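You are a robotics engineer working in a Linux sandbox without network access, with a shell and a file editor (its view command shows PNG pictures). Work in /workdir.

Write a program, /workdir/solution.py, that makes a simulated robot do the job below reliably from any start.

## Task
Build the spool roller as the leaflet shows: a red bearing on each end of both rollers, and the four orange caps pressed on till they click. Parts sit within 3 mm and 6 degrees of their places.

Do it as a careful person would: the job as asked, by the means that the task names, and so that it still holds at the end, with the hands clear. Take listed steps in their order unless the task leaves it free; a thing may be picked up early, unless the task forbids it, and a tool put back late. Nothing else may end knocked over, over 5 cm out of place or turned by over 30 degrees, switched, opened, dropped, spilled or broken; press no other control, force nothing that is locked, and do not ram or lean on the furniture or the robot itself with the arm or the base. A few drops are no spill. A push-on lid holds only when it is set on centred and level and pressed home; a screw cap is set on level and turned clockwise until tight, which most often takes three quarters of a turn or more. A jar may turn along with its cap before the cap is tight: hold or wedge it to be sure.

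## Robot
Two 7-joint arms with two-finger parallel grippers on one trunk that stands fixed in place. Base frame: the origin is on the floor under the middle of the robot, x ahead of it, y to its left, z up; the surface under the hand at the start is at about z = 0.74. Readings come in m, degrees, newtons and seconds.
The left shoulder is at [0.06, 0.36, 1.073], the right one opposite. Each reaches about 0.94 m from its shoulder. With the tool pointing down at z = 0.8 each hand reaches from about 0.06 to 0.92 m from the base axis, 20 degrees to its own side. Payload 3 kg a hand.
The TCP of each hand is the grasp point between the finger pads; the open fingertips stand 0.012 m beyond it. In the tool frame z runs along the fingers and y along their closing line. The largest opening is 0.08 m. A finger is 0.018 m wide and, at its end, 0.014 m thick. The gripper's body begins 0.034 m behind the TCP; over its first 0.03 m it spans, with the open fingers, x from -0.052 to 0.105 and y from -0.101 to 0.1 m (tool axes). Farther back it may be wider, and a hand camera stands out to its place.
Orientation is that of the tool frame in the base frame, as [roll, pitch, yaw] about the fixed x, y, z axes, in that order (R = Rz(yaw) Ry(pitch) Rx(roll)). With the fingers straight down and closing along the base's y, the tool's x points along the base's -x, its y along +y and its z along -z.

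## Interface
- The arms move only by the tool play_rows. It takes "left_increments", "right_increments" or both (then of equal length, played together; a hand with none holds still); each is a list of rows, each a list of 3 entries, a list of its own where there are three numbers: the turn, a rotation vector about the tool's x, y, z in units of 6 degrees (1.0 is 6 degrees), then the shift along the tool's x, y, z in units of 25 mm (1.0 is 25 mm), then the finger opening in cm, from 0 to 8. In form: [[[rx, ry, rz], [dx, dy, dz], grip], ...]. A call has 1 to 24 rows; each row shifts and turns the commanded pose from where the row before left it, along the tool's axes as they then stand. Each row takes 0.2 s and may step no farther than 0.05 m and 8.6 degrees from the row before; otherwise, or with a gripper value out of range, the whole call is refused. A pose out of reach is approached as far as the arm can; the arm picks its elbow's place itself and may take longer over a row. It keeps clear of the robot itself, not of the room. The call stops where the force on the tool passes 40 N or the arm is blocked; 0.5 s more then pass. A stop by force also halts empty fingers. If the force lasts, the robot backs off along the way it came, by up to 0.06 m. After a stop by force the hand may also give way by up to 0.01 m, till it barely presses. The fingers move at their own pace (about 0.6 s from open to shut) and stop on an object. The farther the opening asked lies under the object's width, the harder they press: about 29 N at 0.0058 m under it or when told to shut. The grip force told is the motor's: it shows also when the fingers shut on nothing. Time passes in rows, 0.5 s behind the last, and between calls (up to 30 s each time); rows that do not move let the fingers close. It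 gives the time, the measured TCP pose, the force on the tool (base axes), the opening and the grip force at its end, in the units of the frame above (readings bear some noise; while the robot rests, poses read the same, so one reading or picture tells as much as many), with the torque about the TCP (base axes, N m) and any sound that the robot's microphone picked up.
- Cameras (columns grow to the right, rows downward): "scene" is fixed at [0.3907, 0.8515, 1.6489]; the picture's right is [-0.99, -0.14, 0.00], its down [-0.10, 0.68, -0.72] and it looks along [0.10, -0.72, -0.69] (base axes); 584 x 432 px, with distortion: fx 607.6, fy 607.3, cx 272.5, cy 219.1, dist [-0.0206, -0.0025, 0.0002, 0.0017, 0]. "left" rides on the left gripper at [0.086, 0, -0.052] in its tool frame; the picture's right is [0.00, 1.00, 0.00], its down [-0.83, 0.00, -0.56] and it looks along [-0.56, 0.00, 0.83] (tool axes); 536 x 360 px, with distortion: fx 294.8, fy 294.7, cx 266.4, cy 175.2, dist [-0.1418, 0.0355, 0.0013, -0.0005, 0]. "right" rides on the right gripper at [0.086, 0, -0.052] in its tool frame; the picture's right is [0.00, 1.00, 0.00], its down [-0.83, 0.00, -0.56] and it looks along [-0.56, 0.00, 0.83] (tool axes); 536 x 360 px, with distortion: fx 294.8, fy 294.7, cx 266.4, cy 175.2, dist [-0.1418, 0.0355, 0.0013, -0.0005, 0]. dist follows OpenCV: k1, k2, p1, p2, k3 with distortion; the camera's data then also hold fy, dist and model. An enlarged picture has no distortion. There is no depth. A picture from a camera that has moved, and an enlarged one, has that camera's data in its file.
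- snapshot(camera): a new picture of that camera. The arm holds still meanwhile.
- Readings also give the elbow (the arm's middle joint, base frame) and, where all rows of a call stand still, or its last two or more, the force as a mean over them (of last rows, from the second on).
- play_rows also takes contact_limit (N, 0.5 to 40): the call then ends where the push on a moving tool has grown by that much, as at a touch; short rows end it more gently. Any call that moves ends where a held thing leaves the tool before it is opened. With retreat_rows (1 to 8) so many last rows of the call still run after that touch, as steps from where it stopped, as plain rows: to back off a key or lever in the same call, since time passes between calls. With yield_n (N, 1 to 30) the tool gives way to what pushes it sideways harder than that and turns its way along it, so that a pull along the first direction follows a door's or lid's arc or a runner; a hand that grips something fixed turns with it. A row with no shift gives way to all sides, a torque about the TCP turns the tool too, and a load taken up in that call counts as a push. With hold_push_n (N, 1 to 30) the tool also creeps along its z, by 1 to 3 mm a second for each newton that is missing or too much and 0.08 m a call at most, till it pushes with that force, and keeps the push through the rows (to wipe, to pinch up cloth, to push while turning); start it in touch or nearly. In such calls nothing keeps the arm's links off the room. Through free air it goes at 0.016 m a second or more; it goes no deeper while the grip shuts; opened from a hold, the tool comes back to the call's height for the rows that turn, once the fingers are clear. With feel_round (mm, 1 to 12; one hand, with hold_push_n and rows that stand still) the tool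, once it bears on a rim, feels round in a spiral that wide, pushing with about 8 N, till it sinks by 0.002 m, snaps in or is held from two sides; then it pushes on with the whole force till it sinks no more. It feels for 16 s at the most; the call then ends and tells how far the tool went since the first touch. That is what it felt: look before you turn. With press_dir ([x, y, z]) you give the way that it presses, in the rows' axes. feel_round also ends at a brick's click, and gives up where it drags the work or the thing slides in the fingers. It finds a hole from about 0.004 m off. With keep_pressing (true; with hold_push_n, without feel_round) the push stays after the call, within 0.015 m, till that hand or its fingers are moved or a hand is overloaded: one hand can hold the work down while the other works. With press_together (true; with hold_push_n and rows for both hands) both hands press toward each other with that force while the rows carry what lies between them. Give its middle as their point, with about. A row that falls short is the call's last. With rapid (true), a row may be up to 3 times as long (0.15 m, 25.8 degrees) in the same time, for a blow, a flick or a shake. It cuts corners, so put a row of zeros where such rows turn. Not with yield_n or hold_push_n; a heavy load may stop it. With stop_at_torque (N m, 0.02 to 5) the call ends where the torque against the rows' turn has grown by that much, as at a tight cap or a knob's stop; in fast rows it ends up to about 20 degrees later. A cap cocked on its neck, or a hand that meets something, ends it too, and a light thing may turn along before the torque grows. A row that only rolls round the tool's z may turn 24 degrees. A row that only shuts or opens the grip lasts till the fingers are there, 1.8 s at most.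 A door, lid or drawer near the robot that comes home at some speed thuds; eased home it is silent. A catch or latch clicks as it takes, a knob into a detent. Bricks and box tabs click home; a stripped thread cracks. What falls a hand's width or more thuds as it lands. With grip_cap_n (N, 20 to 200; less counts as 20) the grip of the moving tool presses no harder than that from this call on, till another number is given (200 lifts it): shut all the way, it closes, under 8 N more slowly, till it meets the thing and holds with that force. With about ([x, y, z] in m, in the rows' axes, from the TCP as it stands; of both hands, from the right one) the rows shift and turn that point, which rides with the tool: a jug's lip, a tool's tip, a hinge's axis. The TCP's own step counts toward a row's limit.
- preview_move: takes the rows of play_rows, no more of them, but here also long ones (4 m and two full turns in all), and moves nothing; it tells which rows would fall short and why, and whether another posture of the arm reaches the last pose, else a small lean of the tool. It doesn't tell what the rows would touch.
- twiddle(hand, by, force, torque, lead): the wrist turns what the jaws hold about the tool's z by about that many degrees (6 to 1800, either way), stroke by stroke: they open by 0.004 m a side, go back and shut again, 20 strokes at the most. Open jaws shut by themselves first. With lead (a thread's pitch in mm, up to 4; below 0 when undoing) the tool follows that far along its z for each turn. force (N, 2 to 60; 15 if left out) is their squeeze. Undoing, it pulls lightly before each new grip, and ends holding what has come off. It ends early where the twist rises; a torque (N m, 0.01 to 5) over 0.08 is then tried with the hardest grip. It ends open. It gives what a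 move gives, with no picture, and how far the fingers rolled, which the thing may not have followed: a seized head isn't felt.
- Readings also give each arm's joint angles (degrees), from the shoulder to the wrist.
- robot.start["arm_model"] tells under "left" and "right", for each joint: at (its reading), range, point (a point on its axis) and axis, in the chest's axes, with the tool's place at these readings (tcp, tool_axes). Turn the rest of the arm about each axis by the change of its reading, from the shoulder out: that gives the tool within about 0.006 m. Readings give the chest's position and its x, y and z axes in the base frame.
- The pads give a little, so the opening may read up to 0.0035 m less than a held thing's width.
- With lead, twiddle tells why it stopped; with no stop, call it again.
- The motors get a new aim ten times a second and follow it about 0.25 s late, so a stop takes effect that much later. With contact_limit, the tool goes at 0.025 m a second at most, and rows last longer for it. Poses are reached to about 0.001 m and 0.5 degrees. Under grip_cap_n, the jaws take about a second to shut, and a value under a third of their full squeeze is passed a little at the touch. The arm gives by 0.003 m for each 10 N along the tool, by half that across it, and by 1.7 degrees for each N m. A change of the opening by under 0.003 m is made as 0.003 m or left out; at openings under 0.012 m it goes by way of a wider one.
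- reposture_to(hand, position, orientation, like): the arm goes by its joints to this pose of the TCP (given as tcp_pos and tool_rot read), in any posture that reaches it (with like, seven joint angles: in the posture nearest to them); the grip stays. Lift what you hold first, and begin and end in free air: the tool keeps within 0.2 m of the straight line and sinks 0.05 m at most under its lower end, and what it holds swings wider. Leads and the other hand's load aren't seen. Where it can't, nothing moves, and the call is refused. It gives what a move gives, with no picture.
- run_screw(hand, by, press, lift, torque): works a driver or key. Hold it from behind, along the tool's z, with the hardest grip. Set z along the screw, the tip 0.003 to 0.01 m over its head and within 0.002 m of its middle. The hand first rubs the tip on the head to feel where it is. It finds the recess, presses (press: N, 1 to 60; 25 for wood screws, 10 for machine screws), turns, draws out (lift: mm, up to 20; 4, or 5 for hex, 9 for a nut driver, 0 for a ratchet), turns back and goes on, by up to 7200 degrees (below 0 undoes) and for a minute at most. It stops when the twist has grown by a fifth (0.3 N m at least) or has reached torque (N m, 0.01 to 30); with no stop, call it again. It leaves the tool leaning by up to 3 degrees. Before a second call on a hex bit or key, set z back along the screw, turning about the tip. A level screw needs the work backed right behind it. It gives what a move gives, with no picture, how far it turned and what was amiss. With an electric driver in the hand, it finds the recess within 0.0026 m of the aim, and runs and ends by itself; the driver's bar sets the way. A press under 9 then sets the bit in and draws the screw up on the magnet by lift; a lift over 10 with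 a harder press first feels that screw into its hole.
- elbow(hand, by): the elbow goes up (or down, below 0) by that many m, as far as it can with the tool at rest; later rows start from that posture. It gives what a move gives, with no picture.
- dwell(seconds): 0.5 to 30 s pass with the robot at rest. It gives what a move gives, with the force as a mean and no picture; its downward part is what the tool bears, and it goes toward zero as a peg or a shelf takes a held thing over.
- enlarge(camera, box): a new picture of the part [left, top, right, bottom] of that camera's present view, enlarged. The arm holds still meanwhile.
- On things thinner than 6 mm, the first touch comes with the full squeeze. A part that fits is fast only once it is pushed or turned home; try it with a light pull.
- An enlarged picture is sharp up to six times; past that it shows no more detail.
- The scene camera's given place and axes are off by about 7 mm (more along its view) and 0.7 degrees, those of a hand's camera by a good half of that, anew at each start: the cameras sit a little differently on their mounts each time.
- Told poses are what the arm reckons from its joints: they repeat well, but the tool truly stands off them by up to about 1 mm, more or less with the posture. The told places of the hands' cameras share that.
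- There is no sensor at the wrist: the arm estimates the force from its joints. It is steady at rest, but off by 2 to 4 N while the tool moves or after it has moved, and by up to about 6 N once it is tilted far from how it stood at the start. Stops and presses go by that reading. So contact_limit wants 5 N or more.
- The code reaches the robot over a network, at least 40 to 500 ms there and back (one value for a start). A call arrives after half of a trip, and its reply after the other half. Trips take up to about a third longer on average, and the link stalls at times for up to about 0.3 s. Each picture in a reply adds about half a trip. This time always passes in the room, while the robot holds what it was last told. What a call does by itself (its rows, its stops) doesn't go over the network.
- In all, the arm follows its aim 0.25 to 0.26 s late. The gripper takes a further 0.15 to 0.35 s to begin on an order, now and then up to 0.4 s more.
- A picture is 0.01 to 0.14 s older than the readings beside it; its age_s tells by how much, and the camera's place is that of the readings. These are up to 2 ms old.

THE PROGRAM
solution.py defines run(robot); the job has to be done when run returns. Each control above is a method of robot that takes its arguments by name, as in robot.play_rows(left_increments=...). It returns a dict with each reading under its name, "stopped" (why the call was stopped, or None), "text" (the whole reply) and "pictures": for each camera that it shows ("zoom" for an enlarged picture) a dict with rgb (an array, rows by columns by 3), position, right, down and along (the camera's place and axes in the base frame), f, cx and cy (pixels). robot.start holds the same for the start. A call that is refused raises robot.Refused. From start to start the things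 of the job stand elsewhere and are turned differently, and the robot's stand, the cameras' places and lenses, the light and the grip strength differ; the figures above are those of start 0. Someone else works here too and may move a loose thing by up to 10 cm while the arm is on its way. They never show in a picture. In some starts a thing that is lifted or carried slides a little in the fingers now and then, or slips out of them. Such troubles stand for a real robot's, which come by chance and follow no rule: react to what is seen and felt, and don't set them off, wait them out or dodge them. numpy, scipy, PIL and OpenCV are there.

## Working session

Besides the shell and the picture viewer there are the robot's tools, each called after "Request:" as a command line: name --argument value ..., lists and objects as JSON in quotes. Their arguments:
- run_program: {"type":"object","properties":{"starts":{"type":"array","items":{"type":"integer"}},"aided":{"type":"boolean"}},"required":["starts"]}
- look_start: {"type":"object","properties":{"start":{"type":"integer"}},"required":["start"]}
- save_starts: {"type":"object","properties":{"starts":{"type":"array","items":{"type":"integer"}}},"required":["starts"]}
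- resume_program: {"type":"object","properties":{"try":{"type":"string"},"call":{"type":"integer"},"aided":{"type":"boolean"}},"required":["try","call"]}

Start 0 reads:
time: 0.0
left_tcp_pos: [0.5265, 0.1335, 1.0986]
left_tool_rot: [-180.0, 0.0, -180.0]
left_ft_force: [0.0, 0.0, 0.0]
left_moment: [0.0, 0.0, 0.0]
left_grip_width: 0.08
left_grip_force: 0.0
left_joint angles: [20.5, -6.1, 5.2, 121.5, 0.6, 64.6, 25.4]
left_elbow: [0.102, 0.3361, 1.3961]
right_tcp_pos: [0.5402, -0.3161, 1.0547]
right_tool_rot: [-180.0, 0.0, -180.0]
right_ft_force: [0.0, 0.0, 0.0]
right_moment: [0.0, 0.0, 0.0]
right_grip_width: 0.08
right_grip_force: 0.0
right_joint angles: [1.3, -10.1, 3.8, 132.6, 0.8, 57.5, 4.6]
right_elbow: [0.0859, -0.3539, 1.3989]
chest position: [-0.0001, 0.0, 1.073]
chest axes: [[1.0, 0.0, 0.0], [0.0, 1.0, 0.0], [0.0, 0.0, 1.0]]
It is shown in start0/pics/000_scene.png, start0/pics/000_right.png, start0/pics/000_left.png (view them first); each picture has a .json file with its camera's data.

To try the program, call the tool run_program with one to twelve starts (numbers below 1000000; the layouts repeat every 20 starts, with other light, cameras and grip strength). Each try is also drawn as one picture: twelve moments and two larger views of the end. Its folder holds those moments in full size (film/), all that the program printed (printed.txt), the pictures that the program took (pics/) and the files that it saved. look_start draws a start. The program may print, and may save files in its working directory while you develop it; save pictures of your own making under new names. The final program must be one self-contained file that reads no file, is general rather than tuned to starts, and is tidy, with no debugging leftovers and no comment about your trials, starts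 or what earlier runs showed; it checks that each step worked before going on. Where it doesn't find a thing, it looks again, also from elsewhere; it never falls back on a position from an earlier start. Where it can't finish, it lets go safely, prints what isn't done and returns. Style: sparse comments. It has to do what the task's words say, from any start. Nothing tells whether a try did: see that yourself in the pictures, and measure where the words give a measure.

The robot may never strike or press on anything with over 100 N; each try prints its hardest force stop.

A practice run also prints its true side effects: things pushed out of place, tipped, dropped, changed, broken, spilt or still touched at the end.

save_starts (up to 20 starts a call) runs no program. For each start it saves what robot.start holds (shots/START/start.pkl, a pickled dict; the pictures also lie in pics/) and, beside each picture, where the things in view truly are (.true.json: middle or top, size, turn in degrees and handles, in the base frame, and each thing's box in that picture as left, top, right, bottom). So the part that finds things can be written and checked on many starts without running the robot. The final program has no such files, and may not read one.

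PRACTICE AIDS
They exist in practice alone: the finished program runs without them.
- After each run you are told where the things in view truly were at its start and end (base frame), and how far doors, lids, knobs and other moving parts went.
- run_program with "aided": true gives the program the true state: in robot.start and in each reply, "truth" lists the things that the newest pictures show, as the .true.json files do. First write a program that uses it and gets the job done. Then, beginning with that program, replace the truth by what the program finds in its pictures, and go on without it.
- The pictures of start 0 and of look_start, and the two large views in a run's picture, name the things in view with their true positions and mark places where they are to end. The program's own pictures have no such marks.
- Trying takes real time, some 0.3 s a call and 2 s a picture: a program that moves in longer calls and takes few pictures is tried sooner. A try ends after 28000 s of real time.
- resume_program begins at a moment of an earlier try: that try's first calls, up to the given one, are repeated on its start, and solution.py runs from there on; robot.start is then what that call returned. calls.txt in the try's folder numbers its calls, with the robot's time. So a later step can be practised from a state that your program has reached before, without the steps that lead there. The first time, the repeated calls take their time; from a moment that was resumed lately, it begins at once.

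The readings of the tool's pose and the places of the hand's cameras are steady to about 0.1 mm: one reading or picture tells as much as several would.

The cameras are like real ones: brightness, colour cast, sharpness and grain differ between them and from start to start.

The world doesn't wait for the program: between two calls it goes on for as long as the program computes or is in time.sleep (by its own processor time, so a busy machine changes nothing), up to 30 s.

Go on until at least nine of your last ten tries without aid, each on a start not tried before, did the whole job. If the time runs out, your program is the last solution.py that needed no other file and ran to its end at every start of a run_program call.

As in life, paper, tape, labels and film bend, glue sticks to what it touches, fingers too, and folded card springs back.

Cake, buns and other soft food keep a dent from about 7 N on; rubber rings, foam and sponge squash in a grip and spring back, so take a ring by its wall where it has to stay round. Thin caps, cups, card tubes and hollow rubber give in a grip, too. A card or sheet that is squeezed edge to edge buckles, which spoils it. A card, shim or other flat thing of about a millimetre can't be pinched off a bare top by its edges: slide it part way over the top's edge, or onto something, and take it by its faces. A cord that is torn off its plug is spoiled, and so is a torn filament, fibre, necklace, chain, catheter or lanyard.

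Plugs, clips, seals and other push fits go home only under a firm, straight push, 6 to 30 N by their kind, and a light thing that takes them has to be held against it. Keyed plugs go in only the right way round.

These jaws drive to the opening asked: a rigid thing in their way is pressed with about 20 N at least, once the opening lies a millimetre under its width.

```bash
cd /workdir; ls -laR . | head -50; for f in start0/pics/*.json; do echo $f; cat $f; echo; done; nproc; python3 -c "import cv2, scipy, numpy; print(cv2.__version__, scipy.__version__, numpy.__version__)"
```

```text
.:
total 16
drwxr-xr-x  4 agent agent 4096 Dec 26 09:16 .
drwxr-xr-x 22 root  root  4096 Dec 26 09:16 ..
drwxr-xr-x  2 agent agent 4096 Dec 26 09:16 pics
drwxr-xr-x  3 agent agent 4096 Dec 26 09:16 start0

./pics:
total 8
drwxr-xr-x 2 agent agent 4096 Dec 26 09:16 .
drwxr-xr-x 4 agent agent 4096 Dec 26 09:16 ..

./start0:
total 12
drwxr-xr-x 3 agent agent 4096 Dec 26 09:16 .
drwxr-xr-x 4 agent agent 4096 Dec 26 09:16 ..
drwxr-xr-x 2 agent agent 4096 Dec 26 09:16 pics

./start0/pics:
total 868
drwxr-xr-x 2 agent agent   4096 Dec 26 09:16 .
drwxr-xr-x 3 agent agent   4096 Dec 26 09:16 ..
-rw-r--r-- 1 agent agent    273 Jan  1  1970 000_left.json
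-rw-r--r-- 1 agent agent 251620 Jan  1  1970 000_left.png
-rw-r--r-- 1 agent agent    275 Jan  1  1970 000_right.json
-rw-r--r-- 1 agent agent 286411 Jan  1  1970 000_right.png
-rw-r--r-- 1 agent agent    277 Jan  1  1970 000_scene.json
-rw-r--r-- 1 agent agent 327127 Jan  1  1970 000_scene.png
start0/pics/000_left.json
{"position": [0.4398, 0.1344, 1.1513], "right": [0.0015, 1.0, -0.0], "down": [0.8273, -0.0013, 0.5617], "along": [0.5617, -0.0008, -0.8273], "f": 294.8, "cx": 266.4, "cy": 175.2, "fy": 294.7, "dist": [-0.1418, 0.0355, 0.0013, -0.0005, 0], "model": "radial", "age_s": 0.092}
start0/pics/000_right.json
{"position": [0.4538, -0.3149, 1.106], "right": [0.0024, 1.0, 0.0003], "down": [0.8271, -0.0021, 0.5621], "along": [0.5621, -0.0012, -0.8271], "f": 294.8, "cx": 266.4, "cy": 175.2, "fy": 294.7, "dist": [-0.1418, 0.0355, 0.0013, -0.0005, 0], "model": "radial", "age_s": 0.101}
start0/pics/000_scene.json
{"position": [0.3907, 0.8515, 1.6489], "right": [-0.9899, -0.1417, 0.0], "down": [-0.0977, 0.6824, -0.7245], "along": [0.1027, -0.7172, -0.6893], "f": 607.6, "cx": 272.5, "cy": 219.1, "fy": 607.3, "dist": [-0.0206, -0.0025, 0.0002, 0.0017, 0], "model": "radial", "age_s": 0.08}
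2
4.12.0 1.16.1 2.3.5
```

View /workdir/start0/pics/000_scene.png

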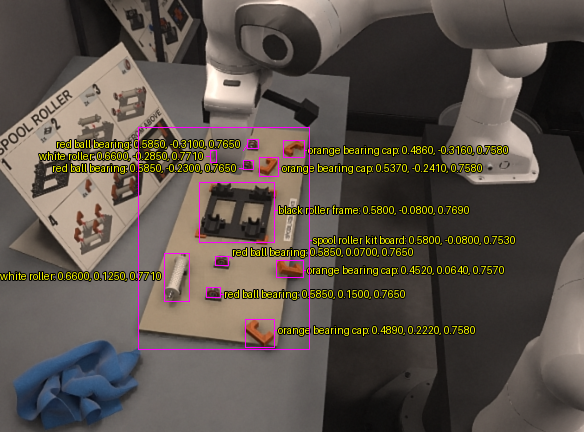

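View /workdir/start0/pics/000_right.png

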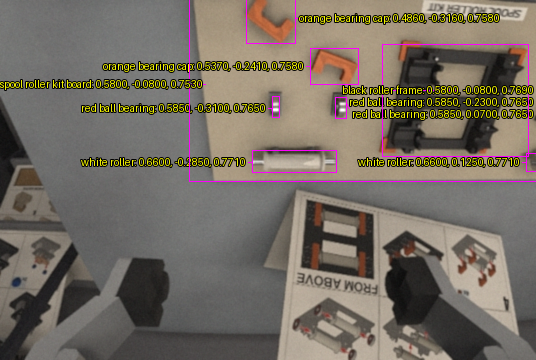

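View /workdir/start0/pics/000_left.png

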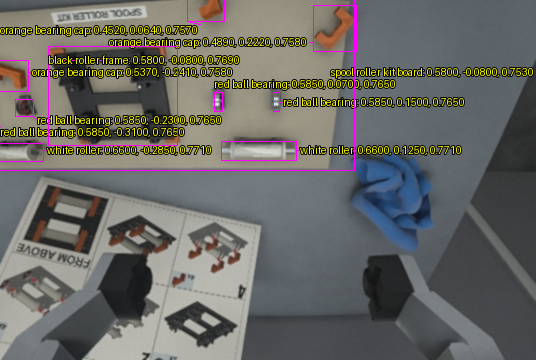

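Request:
save_starts --starts '[0,1,2,3,4,5,6,7,8,9,10,11,12,13,14,15,16,17,18,19]'

```text
shots/0: start.pkl, pics/000_scene.true.json, pics/000_right.true.json, pics/000_left.true.json
shots/1: start.pkl, pics/000_scene.true.json, pics/000_right.true.json, pics/000_left.true.json
shots/2: start.pkl, pics/000_scene.true.json, pics/000_right.true.json, pics/000_left.true.json
shots/3: start.pkl, pics/000_scene.true.json, pics/000_right.true.json, pics/000_left.true.json
shots/4: start.pkl, pics/000_scene.true.json, pics/000_right.true.json, pics/000_left.true.json
shots/5: start.pkl, pics/000_scene.true.json, pics/000_right.true.json, pics/000_left.true.json
shots/6: start.pkl, pics/000_scene.true.json, pics/000_right.true.json, pics/000_left.true.json
shots/7: start.pkl, pics/000_scene.true.json, pics/000_right.true.json, pics/000_left.true.json
shots/8: start.pkl, pics/000_scene.true.json, pics/000_right.true.json, pics/000_left.true.json
shots/9: start.pkl, pics/000_scene.true.json, pics/000_right.true.json, pics/000_left.true.json
shots/10: start.pkl, pics/000_scene.true.json, pics/000_right.true.json, pics/000_left.true.json
shots/11: start.pkl, pics/000_scene.true.json, pics/000_right.true.json, pics/000_left.true.json
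shots/12: start.pkl, pics/000_scene.true.json, pics/000_right.true.json, pics/000_left.true.json
shots/13: start.pkl, pics/000_scene.true.json, pics/000_right.true.json, pics/000_left.true.json
shots/14: start.pkl, pics/000_scene.true.json, pics/000_right.true.json, pics/000_left.true.json
shots/15: start.pkl, pics/000_scene.true.json, pics/000_right.true.json, pics/000_left.true.json
shots/16: start.pkl, pics/000_scene.true.json, pics/000_right.true.json, pics/000_left.true.json
shots/17: start.pkl, pics/000_scene.true.json, pics/000_right.true.json, pics/000_left.true.json
shots/18: start.pkl, pics/000_scene.true.json, pics/000_right.true.json, pics/000_left.true.json
shots/19: start.pkl, pics/000_scene.true.json, pics/000_right.true.json, pics/000_left.true.json
```

```bash
cd /workdir; ls shots/0 shots/0/pics; cat shots/0/pics/000_scene.true.json; python3 -c "
import pickle
d=pickle.load(open('shots/0/start.pkl','rb'))
for k,v in d.items():
    if k!='pictures': print(k,repr(v))
    else:
        for c,p in v.items(): print(c,{a:(b if a!='rgb' else b.shape) for a,b in p.items()})
"
```

```text
shots/0:
pics
start.pkl

shots/0/pics:
000_left.json
000_left.png
000_left.true.json
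000_right.json
000_right.png
000_right.true.json
000_scene.json
000_scene.png
000_scene.true.json
{"time_s": 0.0, "things": [{"name": "white roller", "centre": [0.66, 0.125, 0.771], "size": [0.028, 0.028, 0.112], "yaw": -178.0, "tilt": 90, "foot_top_z": [0.757, 0.785], "box": [164, 253, 189, 301]}, {"name": "white roller", "centre": [0.66, -0.285, 0.771], "size": [0.028, 0.028, 0.112], "yaw": -178.0, "tilt": 90, "foot_top_z": [0.757, 0.785], "box": [210, 150, 216, 162]}, {"name": "red ball bearing", "centre": [0.585, 0.07, 0.765], "size": [0.026, 0.026, 0.008], "yaw": -180.0, "tilt": 90, "foot_top_z": [0.752, 0.778], "box": [215, 256, 228, 265]}, {"name": "red ball bearing", "centre": [0.585, 0.15, 0.765], "size": [0.026, 0.026, 0.008], "yaw": -180.0, "tilt": 90, "foot_top_z": [0.752, 0.778], "box": [206, 287, 220, 297]}, {"name": "red ball bearing", "centre": [0.585, -0.23, 0.765], "size": [0.026, 0.026, 0.008], "yaw": -180.0, "tilt": 90, "foot_top_z": [0.752, 0.778], "box": [243, 160, 253, 169]}, {"name": "red ball bearing", "centre": [0.585, -0.31, 0.765], "size": [0.026, 0.026, 0.008], "yaw": -180.0, "tilt": 90, "foot_top_z": [0.752, 0.778], "box": [247, 139, 258, 148]}, {"name": "orange bearing cap", "centre": [0.452, 0.064, 0.757], "size": [0.013, 0.048, 0.025], "yaw": -158.0, "tilt": 90, "foot_top_z": [0.74, 0.775], "box": [276, 260, 303, 277]}, {"name": "orange bearing cap", "centre": [0.489, 0.222, 0.758], "size": [0.013, 0.048, 0.025], "yaw": 58.0, "tilt": 90, "foot_top_z": [0.752, 0.765], "box": [245, 319, 274, 347]}, {"name": "orange bearing cap", "centre": [0.537, -0.241, 0.758], "size": [0.013, 0.048, 0.025], "yaw": 161.0, "tilt": 90, "foot_top_z": [0.752, 0.765], "box": [259, 157, 278, 176]}, {"name": "orange bearing cap", "centre": [0.486, -0.316, 0.758],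 "size": [0.013, 0.048, 0.025], "yaw": -37.0, "tilt": 90, "foot_top_z": [0.752, 0.765], "box": [283, 140, 304, 157]}, {"name": "black roller frame", "centre": [0.58, -0.08, 0.769], "size": [0.152, 0.136, 0.034], "yaw": -90.0, "tilt": 0, "foot_top_z": [0.752, 0.786], "box": [199, 182, 274, 242]}, {"name": "spool roller kit board", "centre": [0.58, -0.08, 0.753], "size": [0.64, 0.25, 0.026], "yaw": -90.0, "tilt": 0, "foot_top_z": [0.74, 0.766], "box": [138, 127, 309, 349]}]}stopped None
text 'time: 0.0\nleft_tcp_pos: [0.5265, 0.1335, 1.0986]\nleft_tool_rot: [-180.0, 0.0, -180.0]\nleft_ft_force: [0.0, 0.0, 0.0]\nleft_moment: [0.0, 0.0, 0.0]\nleft_grip_width: 0.08\nleft_grip_force: 0.0\nleft_joint angles: [20.5, -6.1, 5.2, 121.5, 0.6, 64.6, 25.4]\nleft_elbow: [0.102, 0.3361, 1.3961]\nright_tcp_pos: [0.5402, -0.3161, 1.0547]\nright_tool_rot: [-180.0, 0.0, -180.0]\nright_ft_force: [0.0, 0.0, 0.0]\nright_moment: [0.0, 0.0, 0.0]\nright_grip_width: 0.08\nright_grip_force: 0.0\nright_joint angles: [1.3, -10.1, 3.8, 132.6, 0.8, 57.5, 4.6]\nright_elbow: [0.0859, -0.3539, 1.3989]\nchest position: [-0.0001, 0.0, 1.073]\nchest axes: [[1.0, 0.0, 0.0], [0.0, 1.0, 0.0], [0.0, 0.0, 1.0]]'
time 0.0
left_tcp_pos [0.5265, 0.1335, 1.0986]
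left_tool_rot [-180.0, 0.0, -180.0]
left_ft_force [0.0, 0.0, 0.0]
left_moment [0.0, 0.0, 0.0]
left_grip_width 0.08
left_grip_force 0.0
left_joint angles [20.5, -6.1, 5.2, 121.5, 0.6, 64.6, 25.4]
left_elbow [0.102, 0.3361, 1.3961]
right_tcp_pos [0.5402, -0.3161, 1.0547]
right_tool_rot [-180.0, 0.0, -180.0]
right_ft_force [0.0, 0.0, 0.0]
right_moment [0.0, 0.0, 0.0]
right_grip_width 0.08
right_grip_force 0.0
right_joint angles [1.3, -10.1, 3.8, 132.6, 0.8, 57.5, 4.6]
right_elbow [0.0859, -0.3539, 1.3989]
chest position [-0.0001, 0.0, 1.073]
chest axes [[1.0, 0.0, 0.0], [0.0, 1.0, 0.0], [0.0, 0.0, 1.0]]
scene {'position': array([0.3907, 0.8515, 1.6489]), 'right': array([-0.9899, -0.1417,  0.    ]), 'down': array([-0.0977,  0.6824, -0.7245]), 'along': array([ 0.1027, -0.7172, -0.6893]), 'f': 607.6, 'cx': 272.5, 'cy': 219.1, 'fy': 607.3, 'dist': array([-0.0206, -0.0025,  0.0002,  0.0017,  0.    ]), 'model': 'radial', 'age_s': 0.08, 'rgb': (432, 584, 3)}
right {'position': array([ 0.4538, -0.3149,  1.106 ]), 'right': array([2.4e-03, 1.0e+00, 3.0e-04]), 'down': array([ 0.8271, -0.0021,  0.5621]), 'along': array([ 0.5621, -0.0012, -0.8271]), 'f': 294.8, 'cx': 266.4, 'cy': 175.2, 'fy': 294.7, 'dist': array([-0.1418,  0.0355,  0.0013, -0.0005,  0.    ]), 'model': 'radial', 'age_s': 0.101, 'rgb': (360, 536, 3)}
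left {'position': array([0.4398, 0.1344, 1.1513]), 'right': array([ 0.0015,  1.    , -0.    ]), 'down': array([ 0.8273, -0.0013,  0.5617]), 'along': array([ 5.617e-01, -8.000e-04, -8.273e-01]), 'f': 294.8, 'cx': 266.4, 'cy': 175.2, 'fy': 294.7, 'dist': array([-0.1418,  0.0355,  0.0013, -0.0005,  0.    ]), 'model': 'radial', 'age_s': 0.092, 'rgb': (360, 536, 3)}
arm_model {'left': {'at': [20.5, -6.14, 5.19, 121.53, 0.63, 64.61, 25.41], 'range': [[-164.0, 164.0], [-99.0, 99.0], [-164.0, 164.0], [6.0, 174.0], [-164.0, 164.0], [-33.0, 179.0], [-209.0, 119.0]], 'point': [[0.06, 0.36, 0.0], [0.06, 0.36, 0.0], [0.0283, 0.3718, 0.3142], [0.1022, 0.3362, 0.323], [0.4471, 0.1714, 0.2327], [0.4471, 0.1714, 0.2327], [0.5266, 0.1337, 0.1257]], 'axis': [[0.0, 0.0, -1.0], [0.3503, 0.9366, 0.0], [0.1002, -0.0375, -0.9943], [0.4331, 0.9013, 0.0097], [-0.8159, 0.3875, 0.4291], [0.4289, 0.9034, -0.0003], [0.0005, 0.0001, 1.0]], 'slides': [False, False, False, False, False, False, False], 'tcp': [0.5265, 0.1337, 0.0257], 'tool_axes': [[-1.0, -0.0002, 0.0005], [-0.0002, 1.0, -0.0001], [-0.0005, -0.0001, -1.0]]}, 'right': {'at': [1.28, -10.08, 3.81, 132.57, 0.8, 57.48, 4.62], 'range': [[-164.0, 164.0], [-99.0, 99.0], [-164.0, 164.0], [6.0, 174.0], [-164.0, 164.0], [-33.0, 179.0], [-209.0, 119.0]], 'point': [[0.06, -0.36, 0.0], [0.06, -0.36, 0.0], [0.0047, -0.3612, 0.3111], [0.0856, -0.3539, 0.3255], [0.4525, -0.3232, 0.1887], [0.4525, -0.3232, 0.1887], [0.5402, -0.3161, 0.0817]], 'axis': [[0.0, 0.0, 1.0], [-0.0224, 0.9997, 0.0], [-0.1749, -0.0039, 0.9846], [-0.0878, 0.9961, -0.0116], [0.8405, 0.0678, -0.5376], [-0.0803, 0.9968, 0.0002], [0.0001, 0.0002, -1.0]], 'slides': [False, False, False, False, False, False, False], 'tcp': [0.5402, -0.3161, -0.0183], 'tool_axes': [[-1.0, 0.0002, -0.0001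], [0.0002, 1.0, 0.0002], [0.0001, 0.0002, -1.0]]}}
```

```bash
cd /workdir; python3 -c "
from PIL import Image
for k in range(2):
    W=Image.new('RGB',(584*3,432*4))
    for i in range(10):
        W.paste(Image.open(f'shots/{k*10+i}/pics/000_scene.png'),((i%3)*584,(i//3)*432))
    W.save(f'pics/all{k}.png')
"
```

```text
(no output)
```

View /workdir/pics/all0.png

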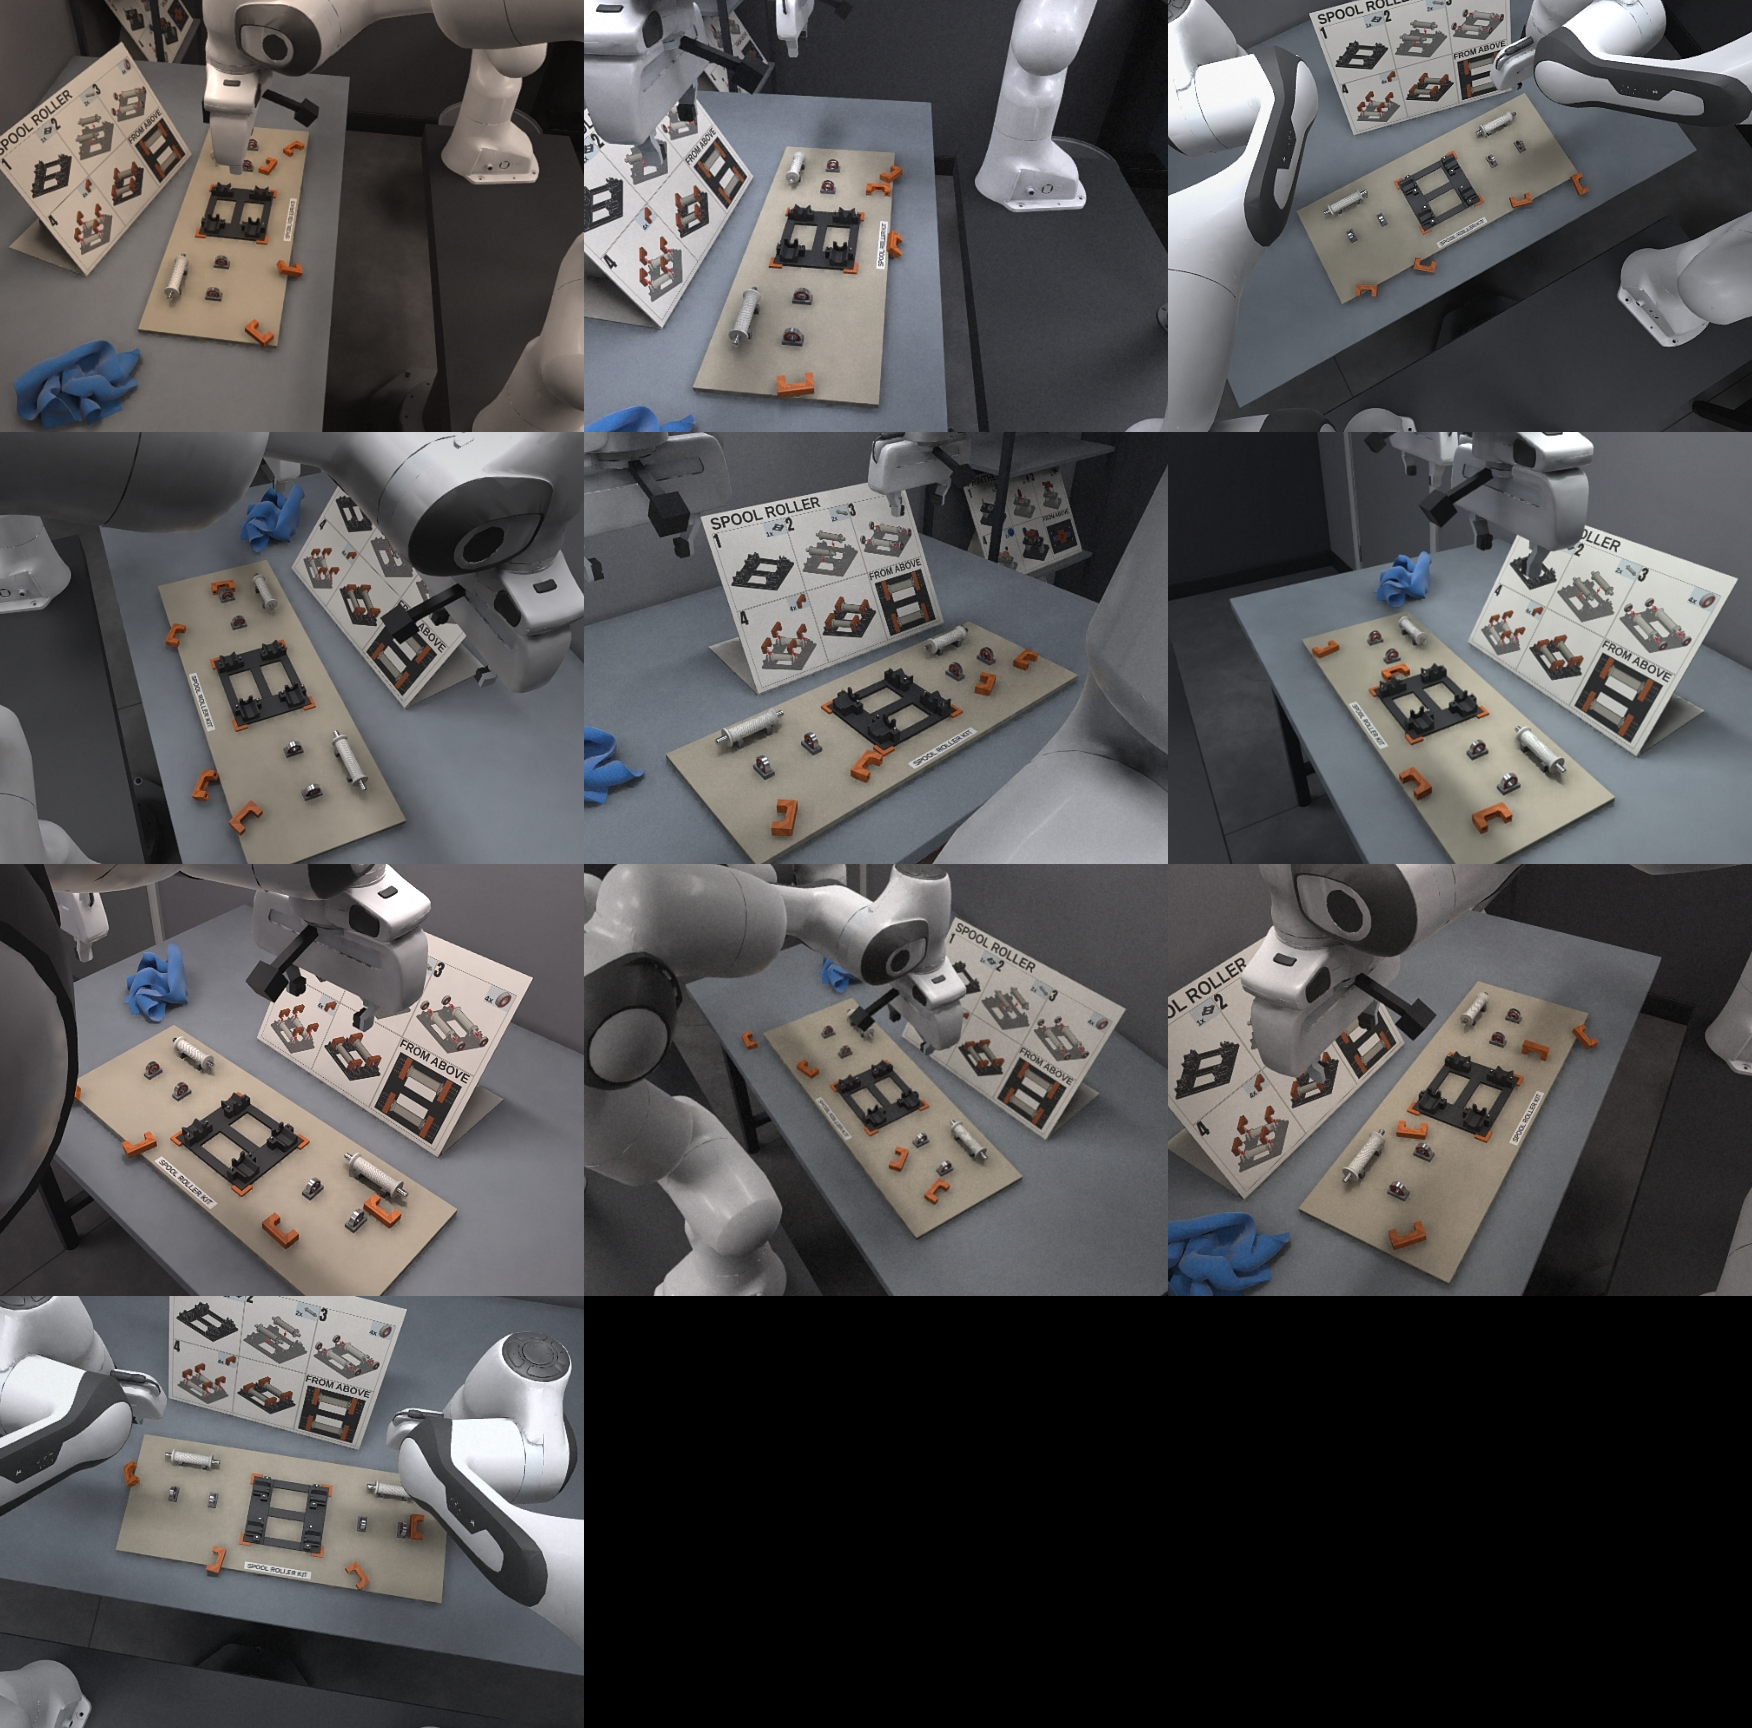

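```bash
cd /workdir; python3 -c "
import json,pickle
for s in range(20):
    T={}
    for c in ['scene','left','right']:
        for t in json.load(open(f'shots/{s}/pics/000_{c}.true.json'))['things']:
            T[(t['name'],tuple(t['centre']))]=t
    d=pickle.load(open(f'shots/{s}/start.pkl','rb'))
    print(s,d['left_tcp_pos'],d['right_tcp_pos'],d['chest position'],d['pictures']['scene']['position'])
    if s<8:
      for k in sorted(T): print('   ',k[0],k[1],T[k]['size'],T[k]['yaw'],T[k]['tilt'],T[k]['foot_top_z'])
    else:
      for k in sorted(T):
        if 'frame' in k[0]: print('   ',k[0],k[1],T[k]['size'],T[k]['yaw'],T[k]['tilt'],T[k]['foot_top_z'])
"
```

```text
0 [0.5265, 0.1335, 1.0986] [0.5402, -0.3161, 1.0547] [-0.0001, 0.0, 1.073] [0.3907 0.8515 1.6489]
    black roller frame (0.58, -0.08, 0.769) [0.152, 0.136, 0.034] -90.0 0 [0.752, 0.786]
    orange bearing cap (0.452, 0.064, 0.757) [0.013, 0.048, 0.025] -158.0 90 [0.74, 0.775]
    orange bearing cap (0.486, -0.316, 0.758) [0.013, 0.048, 0.025] -37.0 90 [0.752, 0.765]
    orange bearing cap (0.489, 0.222, 0.758) [0.013, 0.048, 0.025] 58.0 90 [0.752, 0.765]
    orange bearing cap (0.537, -0.241, 0.758) [0.013, 0.048, 0.025] 161.0 90 [0.752, 0.765]
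    red ball bearing (0.585, -0.31, 0.765) [0.026, 0.026, 0.008] -180.0 90 [0.752, 0.778]
    red ball bearing (0.585, -0.23, 0.765) [0.026, 0.026, 0.008] -180.0 90 [0.752, 0.778]
    red ball bearing (0.585, 0.07, 0.765) [0.026, 0.026, 0.008] -180.0 90 [0.752, 0.778]
    red ball bearing (0.585, 0.15, 0.765) [0.026, 0.026, 0.008] -180.0 90 [0.752, 0.778]
    spool roller kit board (0.58, -0.08, 0.753) [0.64, 0.25, 0.026] -90.0 0 [0.74, 0.766]
    white roller (0.66, -0.285, 0.771) [0.028, 0.028, 0.112] -178.0 90 [0.757, 0.785]
    white roller (0.66, 0.125, 0.771) [0.028, 0.028, 0.112] -178.0 90 [0.757, 0.785]
1 [0.5434, 0.1036, 1.0917] [0.515, -0.4495, 0.9965] [-0.0001, -0.0002, 1.0729] [0.3065 0.5674 1.3516]
    black roller frame (0.43, -0.13, 0.769) [0.152, 0.136, 0.034] -90.0 0 [0.752, 0.786]Traceback (most recent call last):
  File "<string>", line 11, in <module>
    for k in sorted(T): print('   ',k[0],k[1],T[k]['size'],T[k]['yaw'],T[k]['tilt'],T[k]['foot_top_z'])
                                              ~~~~^^^^^^^^
KeyError: 'size'
```

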